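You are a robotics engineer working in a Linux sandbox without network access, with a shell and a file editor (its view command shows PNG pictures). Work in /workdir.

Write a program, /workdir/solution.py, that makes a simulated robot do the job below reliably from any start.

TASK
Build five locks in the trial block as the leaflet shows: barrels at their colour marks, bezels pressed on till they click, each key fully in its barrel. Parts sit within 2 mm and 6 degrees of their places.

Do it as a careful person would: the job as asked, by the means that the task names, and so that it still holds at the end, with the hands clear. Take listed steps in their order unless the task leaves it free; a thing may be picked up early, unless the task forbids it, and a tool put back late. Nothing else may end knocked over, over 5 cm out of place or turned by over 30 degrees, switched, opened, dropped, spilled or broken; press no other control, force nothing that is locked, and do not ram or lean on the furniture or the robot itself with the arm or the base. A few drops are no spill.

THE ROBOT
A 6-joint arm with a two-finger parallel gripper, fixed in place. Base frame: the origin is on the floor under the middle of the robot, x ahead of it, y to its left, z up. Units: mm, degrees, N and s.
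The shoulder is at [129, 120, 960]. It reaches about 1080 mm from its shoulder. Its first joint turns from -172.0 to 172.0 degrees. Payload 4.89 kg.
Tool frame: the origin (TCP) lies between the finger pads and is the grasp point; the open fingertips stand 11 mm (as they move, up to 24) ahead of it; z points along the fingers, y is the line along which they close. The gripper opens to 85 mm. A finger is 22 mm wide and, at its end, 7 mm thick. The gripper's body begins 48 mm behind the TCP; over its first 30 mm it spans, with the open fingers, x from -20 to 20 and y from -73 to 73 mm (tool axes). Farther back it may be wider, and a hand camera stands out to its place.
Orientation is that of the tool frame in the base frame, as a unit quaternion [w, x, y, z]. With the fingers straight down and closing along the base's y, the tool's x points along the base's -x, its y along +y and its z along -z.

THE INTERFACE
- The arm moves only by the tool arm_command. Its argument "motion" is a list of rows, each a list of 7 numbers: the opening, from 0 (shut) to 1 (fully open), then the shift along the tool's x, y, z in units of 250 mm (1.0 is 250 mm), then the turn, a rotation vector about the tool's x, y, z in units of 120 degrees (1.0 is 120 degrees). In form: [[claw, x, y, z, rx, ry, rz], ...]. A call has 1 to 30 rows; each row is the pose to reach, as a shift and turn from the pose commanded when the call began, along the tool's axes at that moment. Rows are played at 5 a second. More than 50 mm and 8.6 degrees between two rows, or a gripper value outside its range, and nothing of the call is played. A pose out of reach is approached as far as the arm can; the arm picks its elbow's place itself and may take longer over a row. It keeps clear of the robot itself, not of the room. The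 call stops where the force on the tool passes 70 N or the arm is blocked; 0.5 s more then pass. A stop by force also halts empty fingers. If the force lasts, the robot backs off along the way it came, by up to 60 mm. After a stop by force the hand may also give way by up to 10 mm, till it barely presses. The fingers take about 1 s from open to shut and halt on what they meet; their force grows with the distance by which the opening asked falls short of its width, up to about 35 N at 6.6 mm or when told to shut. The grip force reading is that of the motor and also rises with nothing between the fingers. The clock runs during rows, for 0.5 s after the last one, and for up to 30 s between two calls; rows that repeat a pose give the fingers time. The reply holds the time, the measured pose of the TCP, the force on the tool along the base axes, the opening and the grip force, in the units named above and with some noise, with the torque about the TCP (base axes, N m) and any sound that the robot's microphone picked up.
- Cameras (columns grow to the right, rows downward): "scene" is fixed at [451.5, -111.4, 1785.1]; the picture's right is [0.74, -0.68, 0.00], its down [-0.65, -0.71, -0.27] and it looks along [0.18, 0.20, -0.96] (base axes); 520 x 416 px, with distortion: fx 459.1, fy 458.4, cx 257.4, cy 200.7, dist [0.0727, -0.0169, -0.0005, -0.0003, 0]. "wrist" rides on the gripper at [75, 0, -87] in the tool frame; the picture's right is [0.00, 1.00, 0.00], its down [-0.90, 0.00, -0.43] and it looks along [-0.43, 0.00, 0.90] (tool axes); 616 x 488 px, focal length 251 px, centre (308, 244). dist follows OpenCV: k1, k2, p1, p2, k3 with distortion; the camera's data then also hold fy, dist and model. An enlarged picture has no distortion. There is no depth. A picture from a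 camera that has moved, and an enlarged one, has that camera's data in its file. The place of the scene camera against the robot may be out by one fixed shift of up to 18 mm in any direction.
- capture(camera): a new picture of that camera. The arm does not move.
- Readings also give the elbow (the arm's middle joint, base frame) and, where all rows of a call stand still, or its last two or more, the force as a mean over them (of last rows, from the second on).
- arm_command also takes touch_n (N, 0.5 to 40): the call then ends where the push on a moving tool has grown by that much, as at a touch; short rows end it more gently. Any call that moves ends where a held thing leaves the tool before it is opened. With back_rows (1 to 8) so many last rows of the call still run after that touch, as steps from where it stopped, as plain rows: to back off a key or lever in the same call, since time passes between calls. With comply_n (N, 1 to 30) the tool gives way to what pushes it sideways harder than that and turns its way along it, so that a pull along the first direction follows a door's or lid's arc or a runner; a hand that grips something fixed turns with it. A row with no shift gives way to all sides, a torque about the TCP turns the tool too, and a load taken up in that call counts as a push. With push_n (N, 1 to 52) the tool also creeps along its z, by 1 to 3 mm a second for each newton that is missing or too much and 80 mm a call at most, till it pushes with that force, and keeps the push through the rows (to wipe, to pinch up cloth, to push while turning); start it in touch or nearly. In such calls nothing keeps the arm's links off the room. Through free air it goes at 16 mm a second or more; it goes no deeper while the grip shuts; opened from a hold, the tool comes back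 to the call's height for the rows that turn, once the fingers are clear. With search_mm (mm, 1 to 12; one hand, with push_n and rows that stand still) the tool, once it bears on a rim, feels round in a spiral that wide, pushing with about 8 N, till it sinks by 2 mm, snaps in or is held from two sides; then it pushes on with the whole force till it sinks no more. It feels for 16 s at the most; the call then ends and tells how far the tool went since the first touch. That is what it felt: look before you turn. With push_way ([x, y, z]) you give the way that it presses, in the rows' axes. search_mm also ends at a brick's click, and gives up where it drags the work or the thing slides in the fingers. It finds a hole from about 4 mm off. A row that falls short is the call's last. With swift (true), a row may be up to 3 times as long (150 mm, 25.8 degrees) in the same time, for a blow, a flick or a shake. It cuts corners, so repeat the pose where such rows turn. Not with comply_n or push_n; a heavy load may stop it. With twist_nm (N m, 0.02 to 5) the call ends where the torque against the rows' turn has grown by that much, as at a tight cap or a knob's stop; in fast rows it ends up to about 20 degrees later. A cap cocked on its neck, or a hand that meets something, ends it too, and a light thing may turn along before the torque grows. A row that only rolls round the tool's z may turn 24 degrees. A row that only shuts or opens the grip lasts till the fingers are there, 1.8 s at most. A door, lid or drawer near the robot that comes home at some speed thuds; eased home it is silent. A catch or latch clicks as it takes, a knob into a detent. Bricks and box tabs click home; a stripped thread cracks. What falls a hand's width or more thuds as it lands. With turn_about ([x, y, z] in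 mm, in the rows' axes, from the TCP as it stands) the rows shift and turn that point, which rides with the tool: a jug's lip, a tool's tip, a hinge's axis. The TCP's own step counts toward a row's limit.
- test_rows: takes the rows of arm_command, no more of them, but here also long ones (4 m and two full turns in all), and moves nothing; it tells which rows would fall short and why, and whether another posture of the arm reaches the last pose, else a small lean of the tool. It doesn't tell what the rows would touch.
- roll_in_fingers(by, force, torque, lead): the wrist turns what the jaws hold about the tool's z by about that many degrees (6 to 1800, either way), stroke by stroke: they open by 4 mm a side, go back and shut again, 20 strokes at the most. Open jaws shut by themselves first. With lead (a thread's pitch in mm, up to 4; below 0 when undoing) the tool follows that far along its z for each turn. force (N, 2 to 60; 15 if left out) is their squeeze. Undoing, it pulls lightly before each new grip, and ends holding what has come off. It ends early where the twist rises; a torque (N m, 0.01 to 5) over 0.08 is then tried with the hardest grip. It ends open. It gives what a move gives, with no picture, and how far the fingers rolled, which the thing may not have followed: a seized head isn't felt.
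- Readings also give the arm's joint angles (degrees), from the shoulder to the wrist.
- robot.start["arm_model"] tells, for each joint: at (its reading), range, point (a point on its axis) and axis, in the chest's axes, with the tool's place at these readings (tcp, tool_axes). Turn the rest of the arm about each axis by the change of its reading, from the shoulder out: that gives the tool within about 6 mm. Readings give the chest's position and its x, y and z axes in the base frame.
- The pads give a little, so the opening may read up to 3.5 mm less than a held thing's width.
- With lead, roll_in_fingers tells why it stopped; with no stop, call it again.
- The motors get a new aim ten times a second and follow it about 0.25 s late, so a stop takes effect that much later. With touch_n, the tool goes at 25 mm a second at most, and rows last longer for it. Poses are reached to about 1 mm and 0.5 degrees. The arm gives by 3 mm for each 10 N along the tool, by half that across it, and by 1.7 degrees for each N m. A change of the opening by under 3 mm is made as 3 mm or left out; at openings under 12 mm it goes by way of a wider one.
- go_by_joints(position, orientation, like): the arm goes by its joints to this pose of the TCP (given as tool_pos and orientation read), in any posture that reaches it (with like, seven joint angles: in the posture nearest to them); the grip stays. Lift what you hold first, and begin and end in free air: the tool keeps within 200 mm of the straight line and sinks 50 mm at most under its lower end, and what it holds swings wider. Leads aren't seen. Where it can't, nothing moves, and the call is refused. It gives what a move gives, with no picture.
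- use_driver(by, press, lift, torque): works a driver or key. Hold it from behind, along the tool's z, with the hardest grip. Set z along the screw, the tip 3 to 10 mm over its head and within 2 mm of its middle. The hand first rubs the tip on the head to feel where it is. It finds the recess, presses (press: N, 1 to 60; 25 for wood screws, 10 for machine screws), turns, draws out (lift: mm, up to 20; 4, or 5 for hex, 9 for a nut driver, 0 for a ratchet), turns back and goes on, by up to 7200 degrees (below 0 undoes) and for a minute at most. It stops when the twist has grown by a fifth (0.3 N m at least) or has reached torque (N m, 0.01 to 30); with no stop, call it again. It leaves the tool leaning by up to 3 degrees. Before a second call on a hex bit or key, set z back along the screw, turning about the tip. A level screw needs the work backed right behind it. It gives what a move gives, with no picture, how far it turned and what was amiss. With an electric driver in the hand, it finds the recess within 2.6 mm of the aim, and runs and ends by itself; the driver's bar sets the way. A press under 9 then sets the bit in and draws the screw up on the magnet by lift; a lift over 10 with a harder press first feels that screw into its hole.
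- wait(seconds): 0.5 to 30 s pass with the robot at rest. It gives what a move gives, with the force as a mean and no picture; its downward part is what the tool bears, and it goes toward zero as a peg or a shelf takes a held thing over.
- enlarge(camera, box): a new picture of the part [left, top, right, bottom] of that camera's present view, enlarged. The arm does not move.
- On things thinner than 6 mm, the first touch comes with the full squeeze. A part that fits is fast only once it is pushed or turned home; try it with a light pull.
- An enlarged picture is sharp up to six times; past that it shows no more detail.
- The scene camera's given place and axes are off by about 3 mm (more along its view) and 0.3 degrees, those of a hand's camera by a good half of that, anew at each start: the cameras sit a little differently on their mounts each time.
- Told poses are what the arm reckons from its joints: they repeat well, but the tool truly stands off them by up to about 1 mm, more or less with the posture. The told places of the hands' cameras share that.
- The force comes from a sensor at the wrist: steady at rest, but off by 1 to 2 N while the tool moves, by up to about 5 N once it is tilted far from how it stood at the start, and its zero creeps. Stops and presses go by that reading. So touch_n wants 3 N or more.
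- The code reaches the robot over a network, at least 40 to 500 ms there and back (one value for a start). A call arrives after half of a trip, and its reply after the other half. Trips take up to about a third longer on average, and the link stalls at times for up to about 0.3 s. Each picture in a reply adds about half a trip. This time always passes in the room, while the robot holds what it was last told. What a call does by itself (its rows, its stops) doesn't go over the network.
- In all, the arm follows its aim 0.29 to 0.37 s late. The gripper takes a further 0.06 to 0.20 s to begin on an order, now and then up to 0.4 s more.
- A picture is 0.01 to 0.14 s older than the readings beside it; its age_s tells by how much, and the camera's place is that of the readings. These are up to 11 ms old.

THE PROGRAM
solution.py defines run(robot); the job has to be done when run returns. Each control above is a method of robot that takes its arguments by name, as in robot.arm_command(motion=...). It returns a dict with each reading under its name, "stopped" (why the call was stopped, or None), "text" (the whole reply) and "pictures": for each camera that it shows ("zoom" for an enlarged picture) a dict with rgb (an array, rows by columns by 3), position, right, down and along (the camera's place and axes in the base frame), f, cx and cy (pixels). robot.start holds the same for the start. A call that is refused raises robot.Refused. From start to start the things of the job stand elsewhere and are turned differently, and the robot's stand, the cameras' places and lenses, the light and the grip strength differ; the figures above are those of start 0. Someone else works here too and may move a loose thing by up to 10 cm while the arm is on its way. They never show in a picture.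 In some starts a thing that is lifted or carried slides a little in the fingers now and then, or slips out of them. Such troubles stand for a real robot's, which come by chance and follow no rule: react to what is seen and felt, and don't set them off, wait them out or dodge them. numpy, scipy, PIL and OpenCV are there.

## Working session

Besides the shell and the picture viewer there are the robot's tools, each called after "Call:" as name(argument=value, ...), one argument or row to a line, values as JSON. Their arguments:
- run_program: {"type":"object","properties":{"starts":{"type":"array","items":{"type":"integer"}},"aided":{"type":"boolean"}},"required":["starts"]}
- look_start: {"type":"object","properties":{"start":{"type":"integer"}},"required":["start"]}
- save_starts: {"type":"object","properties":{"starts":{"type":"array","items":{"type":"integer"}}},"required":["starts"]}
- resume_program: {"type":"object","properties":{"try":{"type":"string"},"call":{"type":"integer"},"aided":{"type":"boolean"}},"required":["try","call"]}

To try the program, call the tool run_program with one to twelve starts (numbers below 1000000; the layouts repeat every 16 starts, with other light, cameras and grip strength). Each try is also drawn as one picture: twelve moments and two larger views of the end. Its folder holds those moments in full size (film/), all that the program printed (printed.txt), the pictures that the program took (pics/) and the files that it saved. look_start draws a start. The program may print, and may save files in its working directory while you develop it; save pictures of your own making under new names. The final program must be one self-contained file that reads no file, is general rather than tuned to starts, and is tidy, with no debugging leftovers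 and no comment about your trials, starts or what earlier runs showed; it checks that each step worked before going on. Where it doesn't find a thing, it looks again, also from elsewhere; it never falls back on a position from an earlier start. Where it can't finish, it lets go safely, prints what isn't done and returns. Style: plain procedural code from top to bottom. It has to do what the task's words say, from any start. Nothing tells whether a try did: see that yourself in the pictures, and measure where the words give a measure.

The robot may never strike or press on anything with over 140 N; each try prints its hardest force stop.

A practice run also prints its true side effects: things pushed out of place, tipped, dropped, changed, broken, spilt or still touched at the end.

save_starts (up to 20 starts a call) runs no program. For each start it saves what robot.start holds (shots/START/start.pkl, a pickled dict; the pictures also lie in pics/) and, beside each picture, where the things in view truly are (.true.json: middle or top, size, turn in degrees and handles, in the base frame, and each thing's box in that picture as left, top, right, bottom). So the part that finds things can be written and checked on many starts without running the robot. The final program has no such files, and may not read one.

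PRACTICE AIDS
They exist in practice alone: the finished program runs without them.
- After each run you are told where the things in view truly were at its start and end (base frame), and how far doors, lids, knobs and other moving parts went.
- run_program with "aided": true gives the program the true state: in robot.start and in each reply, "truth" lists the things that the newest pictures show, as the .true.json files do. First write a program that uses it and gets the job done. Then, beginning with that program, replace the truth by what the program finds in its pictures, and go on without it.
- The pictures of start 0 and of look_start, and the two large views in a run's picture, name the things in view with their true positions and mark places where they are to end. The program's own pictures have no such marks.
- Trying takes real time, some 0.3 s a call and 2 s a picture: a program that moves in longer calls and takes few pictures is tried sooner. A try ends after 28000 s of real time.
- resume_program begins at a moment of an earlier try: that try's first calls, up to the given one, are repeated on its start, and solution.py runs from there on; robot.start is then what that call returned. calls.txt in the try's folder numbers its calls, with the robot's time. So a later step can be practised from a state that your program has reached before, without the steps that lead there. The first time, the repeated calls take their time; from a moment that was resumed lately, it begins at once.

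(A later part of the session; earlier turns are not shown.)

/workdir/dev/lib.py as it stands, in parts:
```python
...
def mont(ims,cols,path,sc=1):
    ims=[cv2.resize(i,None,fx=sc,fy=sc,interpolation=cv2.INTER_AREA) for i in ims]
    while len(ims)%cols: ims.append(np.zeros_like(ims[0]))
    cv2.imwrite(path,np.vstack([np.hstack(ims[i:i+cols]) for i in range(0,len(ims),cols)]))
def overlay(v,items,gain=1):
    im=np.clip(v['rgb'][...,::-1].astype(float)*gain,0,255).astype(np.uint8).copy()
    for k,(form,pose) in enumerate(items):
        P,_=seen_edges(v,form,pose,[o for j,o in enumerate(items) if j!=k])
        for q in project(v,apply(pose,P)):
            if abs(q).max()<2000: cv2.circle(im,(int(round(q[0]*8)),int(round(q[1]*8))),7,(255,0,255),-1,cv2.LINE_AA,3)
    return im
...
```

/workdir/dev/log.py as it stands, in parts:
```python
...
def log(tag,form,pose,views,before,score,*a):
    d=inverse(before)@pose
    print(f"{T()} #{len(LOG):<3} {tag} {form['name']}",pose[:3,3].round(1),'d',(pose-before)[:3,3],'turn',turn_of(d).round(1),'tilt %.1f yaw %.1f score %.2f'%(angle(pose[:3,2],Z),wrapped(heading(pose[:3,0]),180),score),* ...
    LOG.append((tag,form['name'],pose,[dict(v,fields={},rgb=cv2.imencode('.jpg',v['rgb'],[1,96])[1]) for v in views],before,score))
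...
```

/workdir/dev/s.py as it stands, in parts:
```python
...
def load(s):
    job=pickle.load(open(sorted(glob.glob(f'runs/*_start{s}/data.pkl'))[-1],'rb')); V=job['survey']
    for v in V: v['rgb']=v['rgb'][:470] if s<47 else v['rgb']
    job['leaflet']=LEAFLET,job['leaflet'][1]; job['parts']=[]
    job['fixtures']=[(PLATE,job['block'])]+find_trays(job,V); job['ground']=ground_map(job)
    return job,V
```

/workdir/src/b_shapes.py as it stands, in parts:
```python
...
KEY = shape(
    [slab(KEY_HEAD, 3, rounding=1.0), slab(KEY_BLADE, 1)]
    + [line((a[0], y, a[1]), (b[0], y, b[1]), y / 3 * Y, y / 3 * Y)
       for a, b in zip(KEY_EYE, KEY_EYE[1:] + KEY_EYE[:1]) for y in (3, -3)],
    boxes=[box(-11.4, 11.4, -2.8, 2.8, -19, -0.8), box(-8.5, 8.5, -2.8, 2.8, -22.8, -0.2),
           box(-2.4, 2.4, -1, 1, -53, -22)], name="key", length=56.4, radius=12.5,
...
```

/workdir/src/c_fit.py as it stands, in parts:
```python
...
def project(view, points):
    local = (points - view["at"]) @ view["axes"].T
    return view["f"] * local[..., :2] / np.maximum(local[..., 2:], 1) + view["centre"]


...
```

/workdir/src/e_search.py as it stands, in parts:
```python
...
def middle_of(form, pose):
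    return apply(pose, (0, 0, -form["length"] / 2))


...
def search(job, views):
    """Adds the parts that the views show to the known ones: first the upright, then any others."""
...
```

Call:
run_program(
  starts=[53,52],
)

```text
start 53: the program ran to its end; ended at 2972 s after 1236 calls; force stops 0; side effects: none; picture: runs/015_start53/film.png
truly, at the start (base frame, mm): lock housing middle [601.0, -39.0, 752.0], turned 126.0 degrees; red barrel middle [728.0, 56.0, 764.0], turned 29.0 degrees; lock housing middle [647.0, 180.0, 752.0], turned 13.0 degrees; yellow barrel middle [701.0, 304.0, 756.0], turned -84.0 degrees; lock housing middle [777.0, -68.0, 752.0], turned -12.0 degrees; green barrel middle [721.0, -66.0, 756.0], turned -9.0 degrees; lock housing middle [910.0, 122.0, 752.0], turned -21.0 degrees; blue barrel middle [625.0, 134.0, 756.0], turned -140.0 degrees; lock housing middle [854.0, 168.0, 752.0], turned -21.0 degrees; white barrel middle [736.0, 184.0, 764.0], turned 40.0 degrees; chrome bezel middle [733.0, -136.0, 753.0], turned -58.0 degrees; red trial key middle [769.0, -237.0, 776.0], turned -93.0 degrees; chrome bezel middle [642.0, -170.0, 745.0], turned 104.0 degrees; yellow trial key middle [764.0, -337.0, 776.0], turned -93.0 degrees; chrome bezel middle [636.0, -278.0, 745.0], turned -96.0 degrees; green trial key middle [771.0, -187.0, 776.0], turned -93.0 degrees
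truly, at the end (base frame, mm): red barrel middle [865.0, 52.0, 771.0], turned -177.0 degrees; lock housing middle [865.0, 52.0, 771.0], turned 170.0 degrees; yellow barrel middle [865.0, -4.0, 771.0], turned -87.0 degrees; lock housing middle [865.0, -172.0, 771.0], turned -89.0 degrees; green barrel middle [765.0, 320.0, 756.0], turned -121.0 degrees; lock housing middle [865.0, -60.0, 771.0], turned -90.0 degrees; lock housing middle [865.0, -3.0, 771.0], turned -88.0 degrees; white barrel middle [865.0, -172.0, 771.0], turned 97.0 degrees; chrome bezel middle [865.0, -116.0, 784.0], turned -60.0 degrees; red trial key middle [665.0, 340.0, 743.0], turned -90.0 degrees; chrome bezel middle [642.0, -169.0, 745.0], turned 113.0 degrees; yellow trial key middle [828.0, -52.0, 755.0], turned 5.0 degrees; chrome bezel middle [637.0, -278.0, 745.0], turned -92.0 degrees; green trial key middle [665.0, -440.0, 743.0], turned -90.0 degrees; chrome bezel middle [865.0, -3.0, 784.0], turned -177.0 degrees; blue trial key middle [865.0, -116.0, 786.0], turned -90.0 degrees
an 0.2s cost 0.1 spare 12 w 14 pick tilt 0 yaw -1 put tilt 0 yaw 0 [-0.   0.  17.4]
2924 #213 pick barrel [664.  339.4 773.7] d [-0.  -0.   0.3] turn [ 0.1 -0.3  0.4] tilt 0.2 yaw 59.5 score 0.90 green
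2933 #214 held barrel [765.8 319.4 821. ] d [ 0.8 -0.  -0.7] turn [-0.1  0.3  0.9] tilt 0.4 yaw 60.6 score 0.79 open 14.5
      target [0. 0. 0.]
      down set_down [-0.  -0.1 -0.1] [0.0, -0.6, 2.3] TOUCH
2942 == key 4
2946 #215 inspect key [913.7 200.4 742.6] d [-0.2 -0.1  0.6] turn [ 1.  -0.2  1.3] tilt 89.9 yaw 89.9 score 0.84 red
2946 #216 inspect key [913.7 200.4 742.7] d [-0.  -0.   0.1] turn [-0.1 -0.   0. ] tilt 89.8 yaw 89.9 score 0.84 red
2946 #217 explain key [913.7 200.4 742.8] d [0. 0. 0.] turn [0. 0. 0.] tilt 89.5 yaw 89.9 score 0.84 red
      plan 0.1s NONE
      plan 0.2s cost 5.5 spare 12 w 24 pick tilt 1 yaw -0 put tilt 2 yaw 0 [-11.    0.   23.5]
2950 #218 pick key [913.8 200.4 742.6] d [ 0.1 -0.  -0.2] turn [0.  0.2 0.2] tilt 89.5 yaw -89.9 score 0.66 red
2961 #219 held key [693.1 340.8 794.7] d [-0.4 -0.   1.4] turn [ 1.6 -0.2  0. ] tilt 89.9 yaw 89.7 score 0.75 open 24.8
      target [0. 0. 0.]
      down set_down [-0.1 -0.3  1.4] [0.7, -0.4, 3.1] TOUCH
Not done: barrel 1, barrel 3, bezel 1, bezel 3, key 1, key 3, key 4, key 5
block [864.8 -59.9 740.3] -0.0
................................................................................................................................................................................................................................................................................................................................................................................................................................................................................................................................................................................................................................................................................................................................................................................................................................................................................................................................................................................................................................................................................................................................................................................................................................................

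start 52: the program ran to its end; ended at 2218 s after 1253 calls; force stops 0; side effects: none; picture: runs/015_start52/film.png
truly, at the start (base frame, mm): lock housing middle [561.0, 9.0, 752.0], turned 66.0 degrees; red barrel middle [578.0, -88.0, 756.0], turned 128.0 degrees; lock housing middle [551.0, -210.0, 752.0], turned 153.0 degrees; yellow barrel middle [630.0, 231.0, 756.0], turned 129.0 degrees; lock housing middle [775.0, 72.0, 752.0], turned -110.0 degrees; green barrel middle [664.0, -119.0, 764.0], turned 76.0 degrees; lock housing middle [700.0, 216.0, 752.0], turned -158.0 degrees; blue barrel middle [635.0, 5.0, 764.0], turned -90.0 degrees; lock housing middle [585.0, -132.0, 752.0], turned 18.0 degrees; white barrel middle [692.0, 171.0, 756.0], turned 61.0 degrees; chrome bezel middle [697.0, -165.0, 745.0], turned -165.0 degrees; red trial key middle [699.0, -333.0, 776.0], turned -95.0 degrees; chrome bezel middle [622.0, -302.0, 753.0], turned -122.0 degrees; yellow trial key middle [691.0, -433.0, 776.0], turned -95.0 degrees; chrome bezel middle [562.0, -355.0, 745.0], turned -170.0 degrees; green trial key middle [703.0, -283.0, 776.0], turned -95.0 degrees
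truly, at the end (base frame, mm): chrome bezel middle [815.0, -48.0, 784.0], turned -169.0 degrees; red trial key middle [815.0, -49.0, 786.0], turned -91.0 degrees; chrome bezel middle [815.0, -216.0, 784.0], turned -122.0 degrees; yellow trial key middle [815.0, -90.0, 796.0], turned 94.0 degrees; chrome bezel middle [815.0, -104.0, 784.0], turned -158.0 degrees; green trial key middle [815.0, -160.0, 786.0], turned -90.0 degrees; chrome bezel middle [815.0, -273.0, 784.0], turned -87.0 degrees; blue trial key middle [815.0, -216.0, 786.0], turned -90.0 degrees; chrome bezel middle [815.0, -160.0, 784.0], turned -122.0 degrees; white trial key middle [745.0, -234.0, 743.0], turned -1.0 degrees; leaflet middle [1043.0, -34.0, 873.0], turned -103.0 degrees
y', 'white', 0.07, 87)
      peak [ 832. -760.  751.] ('key', None, 0.09, 85)
1928 SURVEY 21 views 22s gone new lacking ['key']
1928 == key 0
      peak [ 737. -256.  751.] ('key', None, 0.36, 90)
      peak [ 745. -236.  751.] ('key', None, 0.36, 90)
      peak [ 737. -256.  751.] ('key', None, 0.36, 90)
      peak [ 745. -236.  751.] ('key', None, 0.36, 90)
      peak [ 755. -260.  751.] ('key', None, 0.36, 90)
      peak [1079. -262.  751.] ('key', None, 0.05, 88)
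      peak [ 832. -758.  751.] ('key', None, 0.08, 86)
1998 SURVEY 21 views 26s gone new lacking ['key']
1998 == key 3
      peak [ 749. -258.  751.] ('key', None, 0.32, 90)
      peak [ 745. -236.  751.] ('key', 'white', 0.37, 74)
      peak [1079. -262.  751.] ('key', None, 0.04, 73)
      peak [ 832. -758.  751.] ('key', None, 0.08, 86)
2070 SURVEY 21 views 20s gone new keyw0.37/74[ 745. -235.  745.] lacking ['key']
2070 == key 3
      peak [1079. -262.  751.] ('key', None, 0.04, 73)
      peak [ 830. -758.  751.] ('key', None, 0.09, 85)
2138 SURVEY 21 views 13s gone new lacking ['key']
2138 == key 3
      peak [1077. -262.  751.] ('key', None, 0.05, 90)
      peak [ 832. -758.  751.] ('key', None, 0.07, 89)
2199 SURVEY 21 views 13s gone new lacking ['key']
Not done: key 1, key 4
block [ 814.9 -159.9  739.4] 0.1
................................................................................................................................................................................................................................................................................................................................................................................................................................................................................................................................................................................................................................................................................................................................................................................................................................................................................................................................................................................................................................................................................................................................................................................................................................................
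```

```bash
cd /workdir; grep -v "peak" runs/015_start53/printed.txt | cut -c1-170 | head -130
```

```text
  63 SURVEY 20 views 9s gone new keyy0.63 keyw0.53 keyr0.68 keyg0.63 keyb0.57 bezg0.62 bezg0.71 bezg0.56 bezg0.63 bary0.88 barr0.85 houg0.75 bezg0.72 barg0.82 barw0.84 ho
  63 == housing 0
  78 #0   inspect housing [776.4 -67.4 765.6] d [ 0.3 -0.3 -0.1] turn [-0.1  0.4  0. ] tilt 0.6 yaw -12.0 score 0.83 grey
      plan 0.3s cost 0.5 spare 12 w 23 pick tilt 1 yaw 38 put tilt 0 yaw -40 [-0.  -0.  17.2]
  81 #1   pick housing [776.5 -67.5 764.5] d [ 0.1 -0.1 -1.1] turn [-0.2 -0.1  0.1] tilt 0.6 yaw -12.0 score 0.80 grey
  94 #2   held housing [ 864.9 -171.6  819. ] d [ 0.1 -0.   0.7] turn [-0.2 -0.1  0.2] tilt 0.3 yaw -89.8 score 0.74 open 22.3
      target [-0.2  0.1  0. ]
      down insert [0.5 0.4 0.7] [-0.3, -0.3, 1.5] TOUCH
 106 #3   check_seat housing [ 864.8 -171.2  784.1] d [-0.   0.7  0.2] turn [ 0.8  0.3 -0. ] tilt 0.8 yaw 90.0 score 0.84 grey h 0.7
 106 == housing 1
 109 #4   inspect housing [600.5 -38.3 764.8] d [ 0.2  0.1 -0. ] turn [ 0.3 -0.4  0.2] tilt 0.3 yaw -54.0 score 0.83 grey
      plan 0.2s cost 0.1 spare 12 w 23 pick tilt 0 yaw 16 put tilt 0 yaw -20 [-0.   0.  17.2]
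 111 #5   pick housing [600.6 -38.5 765.4] d [ 0.1 -0.3  0.6] turn [0.5 0.1 0.1] tilt 0.7 yaw -53.9 score 0.69 grey
 123 #6   held housing [ 864.9 -115.8  817.7] d [ 0.3 -0.1 -0.3] turn [ 0.1 -0.   1.8] tilt 0.2 yaw -88.2 score 0.69 open 21.2
      target [-0.1  0.   0. ]
      down insert [-0.1  0.   0.8] [-0.9, 0.1, 4.5] 
 134 #7   check_seat housing [ 864.7 -115.7  783.4] d [-0.1  0.2  0.3] turn [-0.3 -0.2 -0.3] tilt 0.4 yaw 89.7 score 0.80 grey h -0.0
 134 == housing 2
 137 #8   inspect housing [909.7 122.6 764.8] d [ 0.1 -0.2 -0.1] turn [ 0.1 -0.  -0.1] tilt 0.4 yaw -20.7 score 0.78 grey
      plan 0.2s cost 0.4 spare 12 w 23 pick tilt 0 yaw 39 put tilt 0 yaw -30 [-0.   0.  17.2]
 140 #9   pick housing [910.  122.4 764.4] d [ 0.3 -0.2 -0.4] turn [-0.2 -0.1  0.1] tilt 0.4 yaw -20.6 score 0.76 grey
 151 #10  held housing [864.9 -60.3 819.3] d [-0.3  0.2  0.7] turn [-0.8  0.2  0.2] tilt 1.0 yaw -89.9 score 0.75 open 22.1
      target [-0.2  0.2  0. ]
      down insert [-0.1  0.3  0.6] [-0.5, -0.4, 3.9] 
 163 #11  check_seat housing [864.7 -59.3 782.2] d [-0.1  0.6  0.3] turn [-0.5  0.5 -0.7] tilt 0.7 yaw 89.3 score 0.74 grey h -1.2
 163 == housing 3
 166 #12  inspect housing [854.  168.2 764.6] d [-0.2 -0.2 -0.1] turn [-0.1  0.3 -0.1] tilt 0.9 yaw -21.1 score 0.77 grey
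      plan 0.3s cost 0.5 spare 12 w 23 pick tilt 1 yaw 39 put tilt 0 yaw -30 [-0.   0.  17.2]
 169 #13  pick housing [854.  168.2 764.8] d [ 0.  -0.   0.2] turn [-0.1 -0.4  0.2] tilt 0.5 yaw -20.9 score 0.78 grey
 179 #14  held housing [864.5  -4.6 818.6] d [0.  0.  0.3] turn [-0.6 -0.2 -0. ] tilt 0.9 yaw -90.0 score 0.76 open 22.1
      target [-0.4  0.1  0. ]
      down insert [ 0.5 -0.3  0.7] [-0.3, -0.3, 3.7] 
 192 #15  check_seat housing [864.6  -3.9 783.2] d [-0.2  0.1  0.5] turn [ 0.4 -0.3 -0.8] tilt 0.5 yaw 89.2 score 0.79 grey h -0.2
 192 == housing 4
 195 #16  inspect housing [646.6 180.5 765.4] d [ 0.1 -0.2 -0.1] turn [ 0.1  0.5 -0. ] tilt 0.6 yaw 13.3 score 0.77 grey
      plan 0.4s cost 0.6 spare 12 w 23 pick tilt 1 yaw -47 put tilt 0 yaw 30 [-0.  -0.  17.2]
 198 #17  pick housing [646.5 180.3 765.6] d [-0.1 -0.2  0.2] turn [ 0.4 -0.2 -0.1] tilt 0.4 yaw 13.1 score 0.77 grey
 209 #18  held housing [864.9  51.8 818. ] d [ 0.1  0.1 -0.5] turn [ 1.  -0.2  1.6] tilt 0.9 yaw -88.6 score 0.77 open 21.6
      target [-0.3 -0.2  0. ]
      down insert [ 0.3 -0.3  0.5] [-0.5, 0.0, 4.1] 
 221 #19  check_seat housing [865.1  51.9 783.2] d [ 0.3 -0.2 -0.3] turn [ 0.8 -0.7  3. ] tilt 1.1 yaw -87.0 score 0.81 grey h -0.2
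 221 == barrel 0
 224 #20  inspect barrel [735.7 184.6 782.7] d [-0.5 -0.3  0.2] turn [-0.2 -0.3  1.1] tilt 0.2 yaw 40.0 score 0.96 white
      plan 2.2s cost 1.2 spare 12 w 14 pick tilt 0 yaw -30 put tilt 0 yaw 20 [-0.   0.  17.4]
 228 #21  pick barrel [735.6 184.6 783.2] d [-0.1  0.   0.5] turn [-0.2 -0.5  0.4] tilt 0.5 yaw 40.4 score 0.92 white
 241 #22  held barrel [ 865.7 -170.9  834.5] d [ 0.7  0.3 -2. ] turn [ 0.2 -0.1 -4.2] tilt 0.3 yaw 85.9 score 0.69 open 14.7
      target [0.3 0.  0. ]
      down insert [ 0.2 -0.1  4. ] [0.4, -0.1, 0.9] 
 253 #23  check_seat barrel [ 865.2 -172.1  786.4] d [ 0.4 -0.2 -0.6] turn [-1.6  1.5  6.9] tilt 2.2 yaw -83.2 score 0.87 white h -0.9
 253 == barrel 0
 255 #24  inspect barrel [ 864.5 -172.8  786.5] d [-0.7 -0.7  0.1] turn [-0.1  0.   0.3] tilt 2.3 yaw -82.8 score 0.87 white
      plan 96.7s NONE
      plan 110.8s NONE
      plan 113.4s NONE
      plan 88.7s NONE
      plan 64.9s NONE
      plan 62.0s NONE
      plan 63.8s NONE
 287 #25  inspect key [ 770.2 -187.5  805.1] d [ 0.2 -0.  -0. ] turn [ 0.9  0.1 -0.3] tilt 2.1 yaw 87.5 score 0.59 green
      plan 9.2s cost 23.5 spare 12 w 24 pick tilt 55 yaw -3 put tilt 33 yaw 0 [-17.5  -0.   17.2]
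 299 #26  pick key [ 770.3 -187.5  804.3] d [ 0.1  0.  -0.9] turn [ 0.2  0.5 -0.1] tilt 1.7 yaw 87.4 score 0.70 green
 312 #27  held key [ 693.  -439.2  794.5] d [-0.1  0.1  1.5] turn [-0.9  0.6  0.2] tilt 86.8 yaw -89.6 score 0.86 open 23.9
      target [0. 0. 0.]
      down set_down [ 0.1 -0.3  1.7] [-1.5, 1.6, 2.0] TOUCH
 320 == barrel 0
 324 #28  inspect barrel [ 865.2 -172.3  786.7] d [0.7 0.6 0.1] turn [-0.1  0.  -0. ] tilt 2.4 yaw -82.9 score 0.85 white
      plan 72.3s NONE
      plan 70.8s NONE
      plan 70.5s NONE
      plan 69.3s NONE
      plan 51.2s NONE
      plan 54.5s NONE
      plan 54.2s NONE
 356 #29  inspect key [ 772.9 -137.6  805.4] d [ 0.5 -0.3  0. ] turn [ 0.6 -0.2 -0.2] tilt 0.6 yaw 87.2 score 0.63 blue
      plan 7.5s cost 23.7 spare 12 w 24 pick tilt 50 yaw -3 put tilt 38 yaw -60 [-16.9   0.   16.4]
 366 #30  pick key [ 773.  -137.7  804.3] d [ 0.1 -0.2 -1.1] turn [ 0.1 -0.9 -0.1] tilt 1.6 yaw 87.2 score 0.70 blue
 379 #31  held key [798.2 295.  795.6] d [ 0.  -0.5  1.6] turn [-0.1 -1.3 -0.8] tilt 87.8 yaw 28.5 score 0.87 open 23.9
      target [0. 0. 0.]
      down set_down [-0.1 -0.5  1.6] [-0.8, 3.4, 2.5] TOUCH
 388 == barrel 1
 392 #32  inspect barrel [624.4 134.7 774.5] d [-0.2 -0.2  0.2] turn [-0.4 -0.1  0.4] tilt 0.3 yaw 39.8 score 0.95 blue
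      plan 0.9s cost 0.9 spare 12 w 14 pick tilt 0 yaw -30 put tilt 0 yaw 20 [-0.   0.  17.4]
 395 #33  pick barrel [624.9 135.1 775.2] d [0.5 0.3 0.7] turn [-0.2 -0.7  0. ] tilt 0.6 yaw 39.8 score 0.82 blue
 406 #34  held barrel [ 865.  -115.9  834.1] d [ 0.4  0.2 -1.7] turn [0.3 0.3 0.4] tilt 0.2 yaw -89.9 score 0.78 open 14.7
      target [0.6 0.  0. ]
      down insert [-0.3  0.2  4.1] [-0.4, -0.5, 1.0] 
 419 #35  check_seat barrel [ 865.1 -115.7  785.9] d [ 0.3  0.2 -0.3] turn [-1.3  0.5  1.9] tilt 1.4 yaw -88.1 score 0.88 blue h -1.4
 419 == barrel 2
 422 #36  inspect barrel [720.5 -66.2 774.8] d [ 0.1 -0.1  0.1] turn [-0.1 -0.1  1.3] tilt 0.2 yaw -8.8 score 0.93 green
      plan 1.4s cost 1.2 spare 12 w 14 pick tilt 0 yaw 41 put tilt 0 yaw -40 [-0.   0.  17.4]
 426 #37  pick barrel [720.6 -66.2 773.8] d [ 0.1 -0.  -1. ] turn [-0.1 -0.1 -0.5] tilt 0.4 yaw -9.3 score 0.88 green
 437 #38  held barrel [865.4 -60.3 836.1] d [ 0.5 -0.3 -0.6] turn [-0.6 -0.8 -0.6] tilt 1.0 yaw 89.6 score 0.71 open 14.7
      target [ 0.4 -0.8  0. ]
      down insert [0.6 0.  3.3] [-0.1, -0.8, 1.3] 
 450 #39  check_seat barrel [865.3 -60.  786.4] d [ 0.5 -0.1 -1. ] turn [ 0.9 -1.9 -4.5] tilt 2.1 yaw 85.5 score 0.82 green h -0.9
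 450 == barrel 2
 452 #40  inspect barrel [864.9 -60.1 786.6] d [-0.4 -0.   0.2] turn [ 0.   0.1 -0.3] tilt 2.0 yaw 85.2 score 0.88 green
      plan 3.7s cost 2.5 spare 12 w 14 pick tilt 2 yaw -15 put tilt 0 yaw -10 [-0.  -0.  21.2]
 458 #41  pick barrel [864.8 -60.1 787.8] d [-0.1  0.   1.2] turn [0.  0.3 0.2] tilt 1.8 yaw 85.4 score 0.87 green
Trying again: the fingers did not close on the barrel
 481 SURVEY 6 views 1s gone new lacking []
 481 == barrel 2
 484 #42  inspect barrel [864.6 -60.4 786.8] d [-0.3 -0.3  0.2] turn [0.1 0.2 2.4] tilt 2.0 yaw 87.6 score 0.88 green
      plan 3.5s cost 2.4 spare 12 w 14 pick tilt 2 yaw -12 put tilt 0 yaw -10 [-0.  -0.  21.2]
 490 #43  pick barrel [864.5 -60.3 789. ] d [-0.1  0.1  2.2] turn [0.1 0.2 0.5] tilt 1.9 yaw 88.1 score 0.87 green
Trying again: the fingers did not close on the barrel
 512 SURVEY 6 views 1s gone new lacking []
 512 == barrel 3
 517 #44  inspect barrel [700.3 304.  774.2] d [-0.1 -0.2  0.2] turn [-0.1  0.2  0.5] tilt 0.5 yaw -84.2 score 0.96 yellow
      plan 0.7s cost 0.7 spare 12 w 14 pick tilt 0 yaw 6 put tilt 0 yaw -0 [-0.   0.  17.4]
 521 #45  pick barrel [700.3 303.8 774.2] d [ 0.1 -0.2  0. ] turn [ 0.  -0.1  0.3] tilt 0.4 yaw -83.9 score 0.93 yellow
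 532 #46  held barrel [865.6  -4.2 836.1] d [ 0.5  0.  -0.9] turn [0.2 0.2 0.8] tilt 0.6 yaw -89.2 score 0.78 open 14.7
      target [0. 0. 0.]
      down insert [-0.2 -0.5  4.2] [-0.1, -0.9, 2.0] 
 545 #47  check_seat barrel [864.5  -4.1 787.2] d [-0.3 -0.1  1. ] turn [ 2.2  0.5 -1.2] tilt 2.3 yaw 88.8 score 0.89 yellow h -0.1
 545 == barrel 4
 547 #48  inspect barrel [727.4  55.9 782.3] d [-0.3 -0.2  0.2] turn [-0.4 -0.1  1.8] tilt 0.0 yaw 29.1 score 0.94 red
      plan 0.8s cost 0.9 spare 12 w 14 pick tilt 0 yaw -31 put tilt 0 yaw 30 [-0.   0.  17.4]
 550 #49  pick barrel [727.6  56.1 782.3] d [0.2 0.3 0. ] turn [-0.1 -0.3 -0.2] tilt 0.4 yaw 28.9 score 0.90 red
 561 #50  held barrel [865.4  52.5 834.6] d [ 0.4  0.2 -1. ] turn [ 0.7 -0.5 -3. ] tilt 0.9 yaw 86.9 score 0.79 open 14.7
      target [ 0.3 -0.2  0. ]
      down insert [0.1 0.5 4.5] [0.3, -0.6, 1.7] 
 574 #51  check_seat barrel [865.   52.3 786.7] d [ 0.2  0.2 -0.2] turn [ 2.   0.5 -1.7] tilt 2.0 yaw 88.3 score 0.86 red h -0.5
 574 == barrel 0
 576 #52  inspect barrel [ 865.  -172.3  786.8] d [-0.1 -0.   0.1] turn [-0.   0.  -0.2] tilt 2.4 yaw -83.1 score 0.87 white
      plan 75.9s NONE
      plan 77.7s NONE
      plan 91.8s NONE
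      plan 84.6s NONE
      plan 56.4s NONE
```

```bash
cd /workdir; grep -v "peak\|plan.*NONE\|target" runs/015_start53/printed.txt | cut -c1-150 | awk '/== bezel|== key/{p=1} /== barrel/{p=0} p' | grep -v " pick \|plan" | head -75; echo; grep -h "STOP" runs/015_*/printed.txt | cut -c1-250 | head -20
```

```text
1162 == bezel 1
1166 #85  inspect bezel [ 732.9 -136.1  758.4] d [ 0.3 -0.3 -0.1] turn [-0.1 -0.  -1.8] tilt 0.2 yaw 30.3 score 0.80 grey
1179 #87  held bezel [ 864.2 -115.7  818.2] d [-0.2  0.   0.5] turn [0.4 0.5 0. ] tilt 0.4 yaw 30.0 score 0.60 open 26.5
      down insert [-0.2 -0.   1. ] [0.6, -1.0, 3.2] TOUCH
1190 #88  check_seat bezel [ 864.4 -115.7  789.9] d [-0.4  0.2  0.7] turn [-0.4 -0.1  0.8] tilt 0.4 yaw -89.2 score 0.80 grey h 0.8
1190 == bezel 1
      down press [-0.   0.2  1.6] [0.7, -1.1, 3.5] TOUCH
      push 28  [ 0.5  0.1 -1.8] [-7.1, 1.1, 29.0] click 
1207 #89  check_seat bezel [ 865.  -115.8  788.9] d [ 0.2  0.1 -0. ] turn [-0.5 -0.1 -2.7] tilt 0.5 yaw 87.3 score 0.81 grey h -0.3
1207 == bezel 3
1210 #90  inspect bezel [ 721.8 -251.7  758.2] d [ 0.5 -0.3 -0.1] turn [-0.  -0.2  3.4] tilt 0.4 yaw 14.1 score 0.74 grey
1224 #92  held bezel [864.8  -4.3 817.9] d [-0.9  0.   0.8] turn [ 0.6  1.3 -0. ] tilt 1.2 yaw 19.7 score 0.63 open 27.1
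      down insert [-0.2 -0.2  1.5] [0.8, -1.0, 3.6] TOUCH
1235 #93  check_seat bezel [864.9  -3.8 790.5] d [ 0.1  0.1 -0.3] turn [-0.2  0.   7.1] tilt 0.2 yaw -82.9 score 0.78 grey h 1.4
1235 == bezel 3
      down press [-0.4  0.   1.1] [0.3, -0.5, 3.9] TOUCH
      push 28  [-0.3 -0.1 -2.5] [-6.3, 0.6, 27.0] click 
1252 #94  check_seat bezel [865.2  -3.9 788.7] d [ 0.4 -0.  -0.6] turn [-0.5 -0.1  0.5] tilt 0.6 yaw -89.5 score 0.80 grey h -0.5
1252 == bezel 4
1255 #95  inspect bezel [ 641.3 -169.1  750.1] d [ 0.1 -0.5 -0.1] turn [-0.2 -0.2  0.6] tilt 0.2 yaw 10.9 score 0.73 grey
1269 #97  held bezel [864.4  52.6 818.5] d [-0.4  0.   0.4] turn [ 0.4  0.9 -0. ] tilt 0.5 yaw 10.1 score 0.59 open 26.5
      down insert [0.1 0.2 3.9] [0.4, -0.9, 3.5] TOUCH
      push 8 SEARCH [ 0.3 -0.3  1.4] [-5.8, -1.6, 9.6]  
      push 8  [ 0.3 -0.6  1.3] [-3.5, -1.5, 7.6]  
1296 #98  held bezel [865.8  52.9 818.3] d [-0.1  0.   0.2] turn [0.1 1.3 0. ] tilt 1.0 yaw 10.0 score 0.56 open 26.0
      down insert [-0.4 -0.3  1.8] [0.9, -1.0, 3.2] TOUCH
      push 8 SEARCH [-1.9 -1.   2.2] [2.0, -0.4, 3.1]  
      push 8  [-1.6 -1.   1.6] [1.1, -0.4, 8.1]  
1315 #99  held bezel [864.3  52.2 818. ] d [-0.6 -0.  -0.3] turn [ 0.1 -0.1 -0. ] tilt 0.3 yaw 10.0 score 0.53 open 25.3
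      down insert [-0.3  0.3  3.9] [0.8, -0.8, 3.7] TOUCH
      push 8 SEARCH [-2.7  0.2  1.5] [1.0, -1.4, 3.2]  
      push 8  [-2.4  0.1  1.3] [1.2, -1.1, 7.4]  
Trying again: a bezel does not go in
1342 #100 held bezel [ 641.5 -169.2  777.9] d [ 0.3  0.  -0.4] turn [-0.3 -0.8  0. ] tilt 1.3 yaw 11.3 score 0.53 open 25.3
      down set_down [-0.  -0.1  0.5] [1.0, -1.1, 3.1] TOUCH
1362 SURVEY 6 views 1s gone new lacking []
1362 == bezel 4
1366 #101 inspect bezel [ 635.7 -277.5  748.9] d [ 0.3 -0.6  0. ] turn [ 0.  -0.3 -1.1] tilt 0.3 yaw -8.6 score 0.69 grey
1381 #103 held bezel [864.3  51.8 817.9] d [-0.6  0.   0.8] turn [ 0.1  1.8 -0. ] tilt 1.6 yaw -0.0 score 0.59 open 27.1
      down insert [-0.2 -0.7  3.8] [0.5, -0.9, 2.1] TOUCH
      push 8 SEARCH [-2.9  0.   2. ] [1.7, -1.0, 2.9]  
      push 8  [-2.4 -0.1  1.7] [1.3, -0.6, 8.5]  
1398 #104 held bezel [864.2  52.2 818.6] d [-0.1 -0.   0.1] turn [ 0.1  0.5 -0. ] tilt 0.2 yaw -0.2 score 0.60 open 27.1
      down insert [ 0.  -0.6  4. ] [0.8, -0.9, 2.1] TOUCH
      push 8 SEARCH [-2.2 -1.2  2. ] [1.6, 0.0, 2.6]  
      push 8  [-1.8 -1.   1.8] [0.3, -0.2, 7.6]  
1422 #105 held bezel [864.7  51.5 817.8] d [ 0.2  0.1 -0.1] turn [-0.2  2.5  0.1] tilt 2.3 yaw 0.2 score 0.60 open 27.1
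      down insert [-0.1  0.3  4.1] [1.1, -1.1, 2.1] TOUCH
      push 8 SEARCH [-2.1 -1.1  1.9] [1.9, 0.1, 2.9]  
      push 8  [-1.7 -0.9  1.6] [0.5, 0.0, 7.9]  
Trying again: a bezel does not go in
1446 #106 held bezel [ 636.  -278.1  777.5] d [ 0.3 -0.1 -0.1] turn [ 0.2  1.9 -0.2] tilt 1.9 yaw -5.2 score 0.61 open 27.1
      down set_down [ 0.1 -0.4  1.3] [1.1, -0.8, 2.8] TOUCH
1466 SURVEY 6 views 1s gone new lacking []
1466 == bezel 4
1469 #107 inspect bezel [ 676.4 -327.8  756.9] d [ 0.3 -0.2  0. ] turn [-0.  -0.2 -2.7] tilt 0.3 yaw 0.3 score 0.80 grey
1485 #109 held bezel [864.5  52.5 819.4] d [-0.3  0.   1. ] turn [ 0.2  1.1 -0. ] tilt 1.1 yaw -0.2 score 0.63 open 26.5
      down insert [-0.4 -0.3  1.1] [0.7, -0.6, 2.6] TOUCH
1496 #110 check_seat bezel [864.4  51.9 789.7] d [-0.4 -0.2  0.4] turn [-0.5 -0.3 -2.6] tilt 0.5 yaw 87.4 score 0.78 grey h 0.5
1496 == bezel 4
      down press [0.2 0.2 1.9] [0.7, -0.2, 2.8] TOUCH
      push 28  [ 0.4  0.1 -1.6] [-6.1, 0.3, 28.5] click 
1513 #111 check_seat bezel [865.   52.  788.6] d [ 0.1 -0.1 -0.3] turn [-0.4 -0.3 -3.6] tilt 0.5 yaw 86.4 score 0.77 grey h -0.6
1513 == key 1
1518 #112 inspect key [798.3 296.  742.7] d [-0.6  0.3 -1.1] turn [1.8 0.5 0.3] tilt 89.8 yaw 30.5 score 0.69 blue
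1518 #113 inspect key [798.4 296.  742.5] d [ 0.1  0.  -0.2] turn [0.2 0.1 0.3] tilt 90.0 yaw 30.7 score 0.69 blue
1518 #114 explain key [798.4 296.  742.7] d [0. 0. 0.] turn [0. 0. 0.] tilt 89.9 yaw 30.6 score 0.69 blue
1536 #116 held key [ 863.2 -115.9  863.4] d [-1.9  0.1  0.2] turn [-1.8  0.1  0. ] tilt 2.2 yaw 89.9 score 0.68 open 24.4
      down insert [ 0.2  0.4 12.7] [3.2, -0.7, 6.9] 
      push 15  [0.5 0.4 6.5] [2.0, -1.2, 9.5]  
1552 #117 check_seat key [ 864.4 -115.6  820.9] d [-0.4  0.3  0.8] turn [ 0.  -0.2 -0.3] tilt 0.2 yaw 89.7 score 0.71 blue h 6.5
1552 == key 1
      down press [0.  0.  1.8] [0.8, -0.5, 3.0] TOUCH
      push 28  [ 0.8 -0.5 -7.9] [-1.4, -0.3, 27.7] click 
1569 #118 check_seat key [ 864.4 -115.6  813.7] d [-0.4  0.3  0.9] turn [ 0.1 -0.4 -0.3] tilt 0.4 yaw 89.7 score 0.69 blue h -0.6

 546   STOP stopped in row 3: the held thing left the tool; the commanded pose is now the measured one [] [808.0, -219.3, 852.9] 0.0 [0.2, 0.2, 0.4]
 784   STOP stopped in row 2: the held thing left the tool; the commanded pose is now the measured one [] [865.3, -60.7, 810.6] 0.0 [0.0, -0.6, 4.1]
 819   STOP stopped in row 2: the held thing left the tool; the commanded pose is now the measured one [] [865.0, -61.6, 812.2] 0.0 [0.2, -1.1, 2.3]
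```

```bash
cd /workdir; grep  "==\|Trying\|check_seat\|SURVEY\|push\|STOP" runs/015_start52/printed.txt | cut -c1-150 | sed 's/\[ *[0-9.]* *-*[0-9.]* *[0-9.]* *\] d/d/' | head -105
```

```text
  53 SURVEY 21 views 11s gone new keyy0.51 keyw0.44 keyr0.49 keyg0.45 keyb0.51 bezg0.68 bezg0.55 bezg0.61 barr0.87 bary0.85 houg0.74 houg0.66 houg0.77
  53 == housing 0
  94 #3   check_seat housing d [ 0.2 -0.3  0. ] turn [ 1.3 -0.5  8. ] tilt 1.4 yaw -82.0 score 0.84 grey h 0.1
  94 == housing 0
 116 #7   check_seat housing d [-0.3 -0.5  0.9] turn [ 1.2 -1.   0.3] tilt 1.5 yaw -89.7 score 0.85 grey h 0.6
 116 == housing 1
 141 #11  check_seat housing d [ 0.2  0.4 -0.1] turn [ 1.1  0.3 -7.9] tilt 1.2 yaw 82.1 score 0.81 grey h 0.4
 141 == housing 1
 161 #15  check_seat housing d [-0.4 -0.1  0.6] turn [ 0.5 -0.6 -0. ] tilt 0.8 yaw -90.0 score 0.82 grey h 0.3
 161 == housing 2
 185 #19  check_seat housing d [ 0.4 -0.  -0.7] turn [-0.3  0.  -0.1] tilt 0.3 yaw 90.0 score 0.72 grey h -0.6
 185 == housing 3
 209 #23  check_seat housing d [ 0.1 -0.2 -0.2] turn [ 0.5  0.  -0.3] tilt 0.5 yaw 89.8 score 0.77 grey h -0.1
 209 == housing 4
      push 8 SEARCH [-1.8 -0.4  0.4] [0.8, -0.1, 0.6]  
      push 8  [-1.  -0.2 -0.3] [1.2, 0.1, 7.3]  
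 247 #27  check_seat housing d [ 0.2 -0.4 -0.4] turn [ 0.8 -0.6  1.6] tilt 1.0 yaw -88.4 score 0.78 grey h 0.1
 247 == barrel 0
 276 #31  check_seat barrel d [ 0.  -0.5 -0.1] turn [ 2.8  2.7 -0.4] tilt 3.9 yaw 89.7 score 0.75 white h 0.4
 276 == barrel 1
 303 #35  check_seat barrel d [ 0.  -0.2  0.1] turn [2.5 0.3 3.3] tilt 2.5 yaw -86.7 score 0.82 blue h -0.2
 303 == barrel 1
 368 == barrel 1
 434 == barrel 2
 459 #47  check_seat barrel d [-0.2 -0.4  0.5] turn [ 2.7  0.1 -0.4] tilt 2.7 yaw 89.7 score 0.79 green h 0.6
 459 == barrel 3
 486 #51  check_seat barrel d [ 0.4 -0.1 -0.6] turn [3.2 0.7 0.5] tilt 3.3 yaw -89.4 score 0.85 yellow h -0.1
 486 == barrel 4
 512 #55  check_seat barrel d [0.3 0.1 0. ] turn [ 2.6  0.3 -3. ] tilt 2.6 yaw 87.1 score 0.83 red h -0.3
 512 == barrel 1
 546   STOP stopped in row 3: the held thing left the tool; the commanded pose is now the measured one [] [808.0, -219.3, 852.9] 0.0 [0.2, 0.2, 0.4]
Trying again: a barrel slipped out of the fingers
 550 #58  check_seat barrel d [-0.4 -0.4  1.1] turn [3.1 0.5 5.8] tilt 3.1 yaw -84.1 score 0.84 blue h 0.4
 550 == barrel 1
 576 #62  check_seat barrel d [ 0.1 -0.3  0. ] turn [ 2.9  0.4 -4.8] tilt 3.0 yaw 85.3 score 0.80 blue h 0.1
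 576 == barrel 1
 628 == barrel 1
Trying again: the fingers did not close on the barrel
 657 SURVEY 6 views 1s gone new lacking []
 657 == barrel 1
 683 #72  check_seat barrel d [ 0.3 -0.1 -0.5] turn [ 2.9  0.5 -0.2] tilt 3.0 yaw 89.9 score 0.82 blue h 0.4
 683 == bezel 0
 706 #76  check_seat bezel d [ 0.8  0.2 -1.2] turn [-0.3  0.1  1.2] tilt 0.3 yaw -88.7 score 0.70 grey h 0.9
 706 == bezel 0
      push 28  [-0.2 -0.4 -1.2] [-6.5, 3.6, 28.0] click 
 720 #77  check_seat bezel d [ 0.2 -0.1  0. ] turn [0.1 0.2 2. ] tilt 0.2 yaw -87.9 score 0.78 grey h 0.1
 720 == bezel 1
 742 #81  check_seat bezel d [ 0.4 -0.2 -0.5] turn [ 0.   0.  -6.8] tilt 0.0 yaw 83.3 score 0.77 grey h 1.2
 742 == bezel 1
      push 28  [ 0.1 -0.2 -1.7] [-7.4, 3.3, 28.7] click 
 757 #82  check_seat bezel d [ 0.4 -0.3 -0.5] turn [ 0.1  0.1 -3.5] tilt 0.1 yaw 86.6 score 0.81 grey h -0.0
 757 == bezel 2
      push 8 SEARCH [-0.6  2.2  1.9] [1.0, -10.1, 7.0]  
      push 8  [-0.7  2.2  1.9] [1.6, -8.9, 6.6]  
      push 8 SEARCH [0.2 1.4 1.5] [-0.4, -0.7, 0.3]  
      push 8  [0.4 0.9 1.1] [-1.7, 0.0, 7.5]  
 823 #87  check_seat bezel d [-0.2  0.1  0.6] turn [ 0.2  0.1 -3.8] tilt 0.2 yaw 86.3 score 0.80 grey h 1.5
 823 == bezel 2
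      push 28  [ 0.6 -0.2 -1.9] [-6.5, 2.4, 27.9] click 
 837 #88  check_seat bezel d [ 0.5 -0.  -0.9] turn [-0.1  0.2 -0.8] tilt 0.2 yaw 89.3 score 0.79 grey h -0.0
 837 == bezel 3
 862 #92  check_seat bezel d [ 0.6 -0.5 -0.9] turn [-0.   0.1 -5.7] tilt 0.1 yaw 84.4 score 0.79 grey h 1.2
 862 == bezel 3
      push 28  [-0.1 -0.2 -1.7] [-7.5, 2.8, 29.1] click 
 875 #93  check_seat bezel d [ 0.4 -0.2 -0.5] turn [0.8 0.7 6.7] tilt 1.1 yaw -83.2 score 0.76 grey h 0.8
 875 == bezel 4
 904 #97  check_seat bezel d [ 0.4  0.5 -0.8] turn [ 0.4  0.  -5.3] tilt 0.4 yaw 84.8 score 0.79 grey h 1.7
 904 == bezel 4
      push 28  [ 0.4 -0.7 -2. ] [-4.4, 2.1, 27.6] click 
 919 #98  check_seat bezel d [ 0.5  0.5 -1.3] turn [-0.   0.   3.8] tilt 0.1 yaw -86.1 score 0.80 grey h 0.0
 919 == key 0
      push 15 SEARCH [1.8 9.4 3.7] [0.9, 0.6, 1.7]  
      push 15  [2.5 9.4 3. ] [-0.7, 2.3, 14.9]  
 973 #103 check_seat key d [ 0.3  0.3 -1.4] turn [-2.   1.2  7.9] tilt 2.3 yaw -82.1 score 0.06 None h -2.9
Trying again: the key is not in its place
 977 #104 check_seat key d [ 0.4  0.1 -0.7] turn [0.7 2.  9.6] tilt 2.1 yaw -80.3 score 0.06 None h -1.8
 990 SURVEY 6 views 7s gone new keyw0.31/89[ 745. -268.  743.] lacking []
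 990 == key 0
Trying again: no key is found where one was seen
1016 SURVEY 6 views 5s gone new keyw0.51/91[ 745. -234.  743.] lacking []
1016 == key 0
1082 == key 1
      push 15  [-0.5  0.  -0.4] [-1.4, 1.0, 13.3] click 
1122 #119 check_seat key d [-0.4 -0.1  0.5] turn [0.2 0.6 0.5] tilt 0.7 yaw -89.4 score 0.69 blue h -0.6
1122 == key 2
      push 15 SEARCH [-3.4 -0.4 -1. ] [-0.7, 0.4, 1.2] click 
      push 15  [-3.5 -0.5 -1.5] [-1.9, 1.1, 15.1]  
1168 #125 check_seat key d [-0.4 -0.4  0.7] turn [-0.1  0.5  0.4] tilt 0.5 yaw -89.5 score 0.64 green h 0.4
1168 == key 3
      push 15 SEARCH [ 1.2 -1.3 27.3] [0.4, 3.6, 8.8]  
      push 15  [ 1.  -3.1 25.6] [0.6, -0.6, 13.4]  
      push 15  [0.4 1.7 5.1] [-0.7, 7.7, 12.2]  
1235 #132 check_seat key d [ 0.8 -0.5 -0.1] turn [0.6 1.4 5. ] tilt 1.5 yaw -85.0 score 0.26 yellow h -1.6
Trying again: the key is not in its place
1238 #133 check_seat key d [ 0.6 -0.2  0.1] turn [0.6 1.7 4.8] tilt 1.8 yaw -85.1 score 0.25 yellow h -1.4
1250 SURVEY 6 views 8s gone new lacking ['key']
1250 == key 3
1300 SURVEY 21 views 17s gone keyw0.76/90[ 745. -234.  742.] new lacking ['key']
1300 == key 3
1364 SURVEY 21 views 24s gone new lacking ['key']
1364 == key 4
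      push 15  [-0.1 -0.3 -0.3] [-2.6, 0.4, 10.0] click 
1427 #139 check_seat key d [-0.2 -0.5  0.4] turn [ 0.   0.1 -1.1] tilt 0.1 yaw 89.0 score 0.40 red h 8.9
1427 == key 4
      push 28  [ 1.4 -0.4 -9.9] [-2.9, 1.2, 28.2]  
```

```bash
cd /workdir; awk '/== key/{p=1} p' runs/015_start52/printed.txt | grep "held\|down insert\|target\|plan\|inspect" | cut -c1-150 | head -42; python3 - <<'E'
import re,glob
for f in sorted(glob.glob('runs/015_*/printed.txt')):
    y=h=None
    for l in open(f):
        m=re.search(r'put tilt (\d+) yaw (-?\d+)',l)
        if m: y=int(m[2])
        m=re.search(r'held (housing|barrel).*turn \[(.*?)\].*open ([\d.]+)',l)
        if m: h=(m[1],float(m[2].split()[2]),m[3])
        m=re.search(r'check_seat (housing|barrel).*turn \[(.*?)\]',l)
        if m and h: print(h[0],y,h[1],h[2],m[2].split()[2],end=' | '); h=None
    print()
E
```

```text
 922 #99  inspect key [ 694.5 -383.9  804.1] d [ 0.1 -0.3  0. ] turn [ 0.7 -0.2 -0.1] tilt 1.0 yaw 85.5 score 0.55 white
      plan 0.0s cost 2.3 spare 12 w 6 pick tilt 1 yaw 85 put tilt 0 yaw -90 [-0.   0.   8.2]
 938 #101 held key [ 815.7 -267.9  863.7] d [-0.1  4.3  0.8] turn [ -0.  -16.6   0. ] tilt 17.0 yaw -89.9 score 0.58 open 6.1
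 940 #102 held key [ 815.3 -271.9  863.6] d [0.  0.  0.8] turn [ 0.1 -0.1  0. ] tilt 0.3 yaw -89.9 score 0.63 open 6.1
      target [0. 0. 0.]
      down insert [-0.   0.7 32.3] [0.7, 0.4, 0.3] TOUCH
1001 #105 inspect key [ 745.2 -239.   743.1] d [ 0.3  0.4 -0.4] turn [-5.2 -0.1  0.2] tilt 84.0 yaw -0.1 score 0.31 white
1001 #106 inspect key [ 745.2 -239.   743.1] d [ 0.   0.  -0.1] turn [-0.  -0.   0.2] tilt 83.9 yaw -0.1 score 0.30 white
1026 #108 inspect key [ 745.  -262.3  742.6] d [ 0.3 -0.1 -0.4] turn [-1.   0.1  1.3] tilt 89.7 yaw -0.6 score 0.76 white
1026 #109 inspect key [ 745.  -262.3  742.5] d [ 0.   0.  -0.1] turn [ 0.1  0.  -0. ] tilt 89.8 yaw -0.5 score 0.76 white
      plan 2.5s NONE
      plan 4.9s NONE
      plan 5.7s NONE
      plan 7.4s NONE
1050 #111 inspect key [ 698.5 -334.1  804. ] d [ 0.1 -0.5  0. ] turn [0.8 0.  1. ] tilt 1.5 yaw 85.4 score 0.60 red
      plan 11.1s cost 23.4 spare 12 w 24 pick tilt 55 yaw -5 put tilt 33 yaw 0 [-17.5  -0.   17.2]
1074 #113 held key [ 643.9 -540.4  792.7] d [-0.1 -0.1  0.8] turn [-0.7 -0.3 -0. ] tilt 87.2 yaw 89.8 score 0.89 open 24.0
      target [0. 0. 0.]
1090 #114 inspect key [742.6 219.8 742.2] d [ 0.  -0.2 -0.8] turn [ 1.1 -0.2 -1.1] tilt 89.1 yaw 89.7 score 0.82 blue
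1090 #115 inspect key [742.6 219.8 742.1] d [ 0.   0.  -0.1] turn [0.1 0.  0.1] tilt 89.1 yaw 89.8 score 0.82 blue
      plan 1.0s cost 27.2 spare 12 w 24 pick tilt 29 yaw -0 put tilt 60 yaw 0 [-18.   0.  18.]
1107 #118 held key [ 813.6 -215.9  862.7] d [-0.7  0.  -0.1] turn [-0.4  0.4  0.2] tilt 0.7 yaw -90.0 score 0.76 open 24.3
      target [0. 0. 0.]
      down insert [ 0.  -0.2  9.8] [-1.6, 0.3, -0.3] TOUCH
1128 #120 inspect key [828.5  75.6 742.8] d [-0.2 -0.1 -0.1] turn [ 1.7 -0.1 -0.5] tilt 89.7 yaw 29.9 score 0.68 green
1128 #121 inspect key [828.5  75.6 742.9] d [-0. -0.  0.] turn [-0. -0. -0.] tilt 89.7 yaw 29.9 score 0.68 green
      plan 1.7s cost 25.2 spare 12 w 24 pick tilt 45 yaw -60 put tilt 45 yaw 0 [-16.3   0.   15.7]
1146 #124 held key [ 815.8 -160.   863.3] d [ 0.1 -0.1 -0.4] turn [ 0.  -0.1  0. ] tilt 0.1 yaw -89.8 score 0.70 open 24.0
      target [0. 0. 0.]
      down insert [-0.3 -0.  26.5] [-0.9, 0.5, 0.6] TOUCH
1171 #126 inspect key [ 690.6 -433.9  804. ] d [ 0.2 -0.6  0. ] turn [ 0.8 -0.  -1. ] tilt 1.2 yaw 85.4 score 0.58 yellow
      plan 0.1s cost 2.3 spare 12 w 6 pick tilt 1 yaw 85 put tilt 0 yaw -90 [-0.   0.   8.2]
1189 #128 held key [ 814.8 -100.9  862.4] d [-0.1  3.4 -0.1] turn [  0.  -16.3   0. ] tilt 16.4 yaw 89.9 score 0.71 open 6.1
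1190 #129 held key [ 814.8 -105.   863.2] d [-0.  -0.7  0.4] turn [0.  2.4 0. ] tilt 2.2 yaw 90.0 score 0.55 open 6.1
      target [0. 0. 0.]
      down insert [ 0.2 -0.1 31. ] [1.1, -0.2, 0.6] TOUCH
1216 #130 held key [ 814.9 -102.2  863.1] d [-0.   1.5  0.3] turn [-0.  -6.5  0. ] tilt 6.9 yaw 89.8 score 0.69 open 6.1
1218 #131 held key [ 815.  -102.5  862.5] d [0.  0.5 0.5] turn [ 0.  -1.8 -0. ] tilt 1.9 yaw 89.8 score 0.73 open 6.1
      target [0. 0. 0.]
      down insert [-0.4  0.2 11.6] [1.2, 0.3, 0.0] TOUCH
1397 #134 inspect key [ 642.9 -540.9  742.7] d [-0.8 -0.7 -0.2] turn [1.8 0.1 0.2] tilt 89.8 yaw -89.8 score 0.85 red
1397 #135 inspect key [ 642.9 -540.9  742.7] d [-0. -0. -0.] turn [ 0. -0. -0.] tilt 89.9 yaw -89.8 score 0.85 red
housing 30 0.3 22.1 8. | housing -10 0.3 22.4 0.3 | housing -30 -0.3 22.1 -7.9 | housing 10 -0.2 22.4 -0. | housing 10 -0.3 22.4 -0.1 | housing 10 -0.8 22.4 -0.3 | housing 30 7.3 20.8 1.6 | barrel 10 -1.5 14.4 -0.4 | barrel 0 -3.8 14.7 3.3 | barrel 10 0.6 14.4 -0.4 | barrel -20 0.9 14.7 0.5 | barrel -10 4.1 14.4 -3. | barrel 10 4.3 14.4 -4.8 | barrel 10 -0.2 14.4 -0.2 | 
housing -40 0.2 22.3 -0. | housing -20 1.8 21.2 -0.3 | housing -30 0.2 22.1 -0.7 | housing -30 -0.0 22.1 -0.8 | housing 30 1.6 21.6 3. | barrel 20 -4.2 14.7 6.9 | barrel 20 0.4 14.7 1.9 | barrel -40 -0.6 14.7 -4.5 | barrel 0 0.8 14.7 -1.2 | barrel 30 -3.0 14.7 -1.7 | barrel -20 3.4 14.7 -3.5 | 
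```

```bash
cd /workdir; cat > dev/t24.py <<'E'
exec(open('/workdir/dev/lib.py').read())
ims=[]; L=pickle.load(open(sys.argv[1]+'/log.pkl','rb'))
for k in map(int,sys.argv[2:]):
    tag,name,pose,views,before,score=L[k]; v=views[-1]; v['rgb']=np.uint8(255*(cv2.imdecode(v['rgb'],1)/255.)**.6)
    c=project(v,middle_of(KEY,before)).astype(int)
    for im in (v['rgb'][...,::-1],overlay(v,[(KEY,before)]),overlay(v,[(KEY,pose)])):
        ims.append(cv2.getRectSubPix(np.ascontiguousarray(im),(70,488),(float(c[0]),243.5)))
mont(ims,len(ims),'pics/a.png',1.6)
E
OMP_NUM_THREADS=1 python3 dev/t24.py runs/015_start52 101 102 128 131
```

```text
(no output)
```

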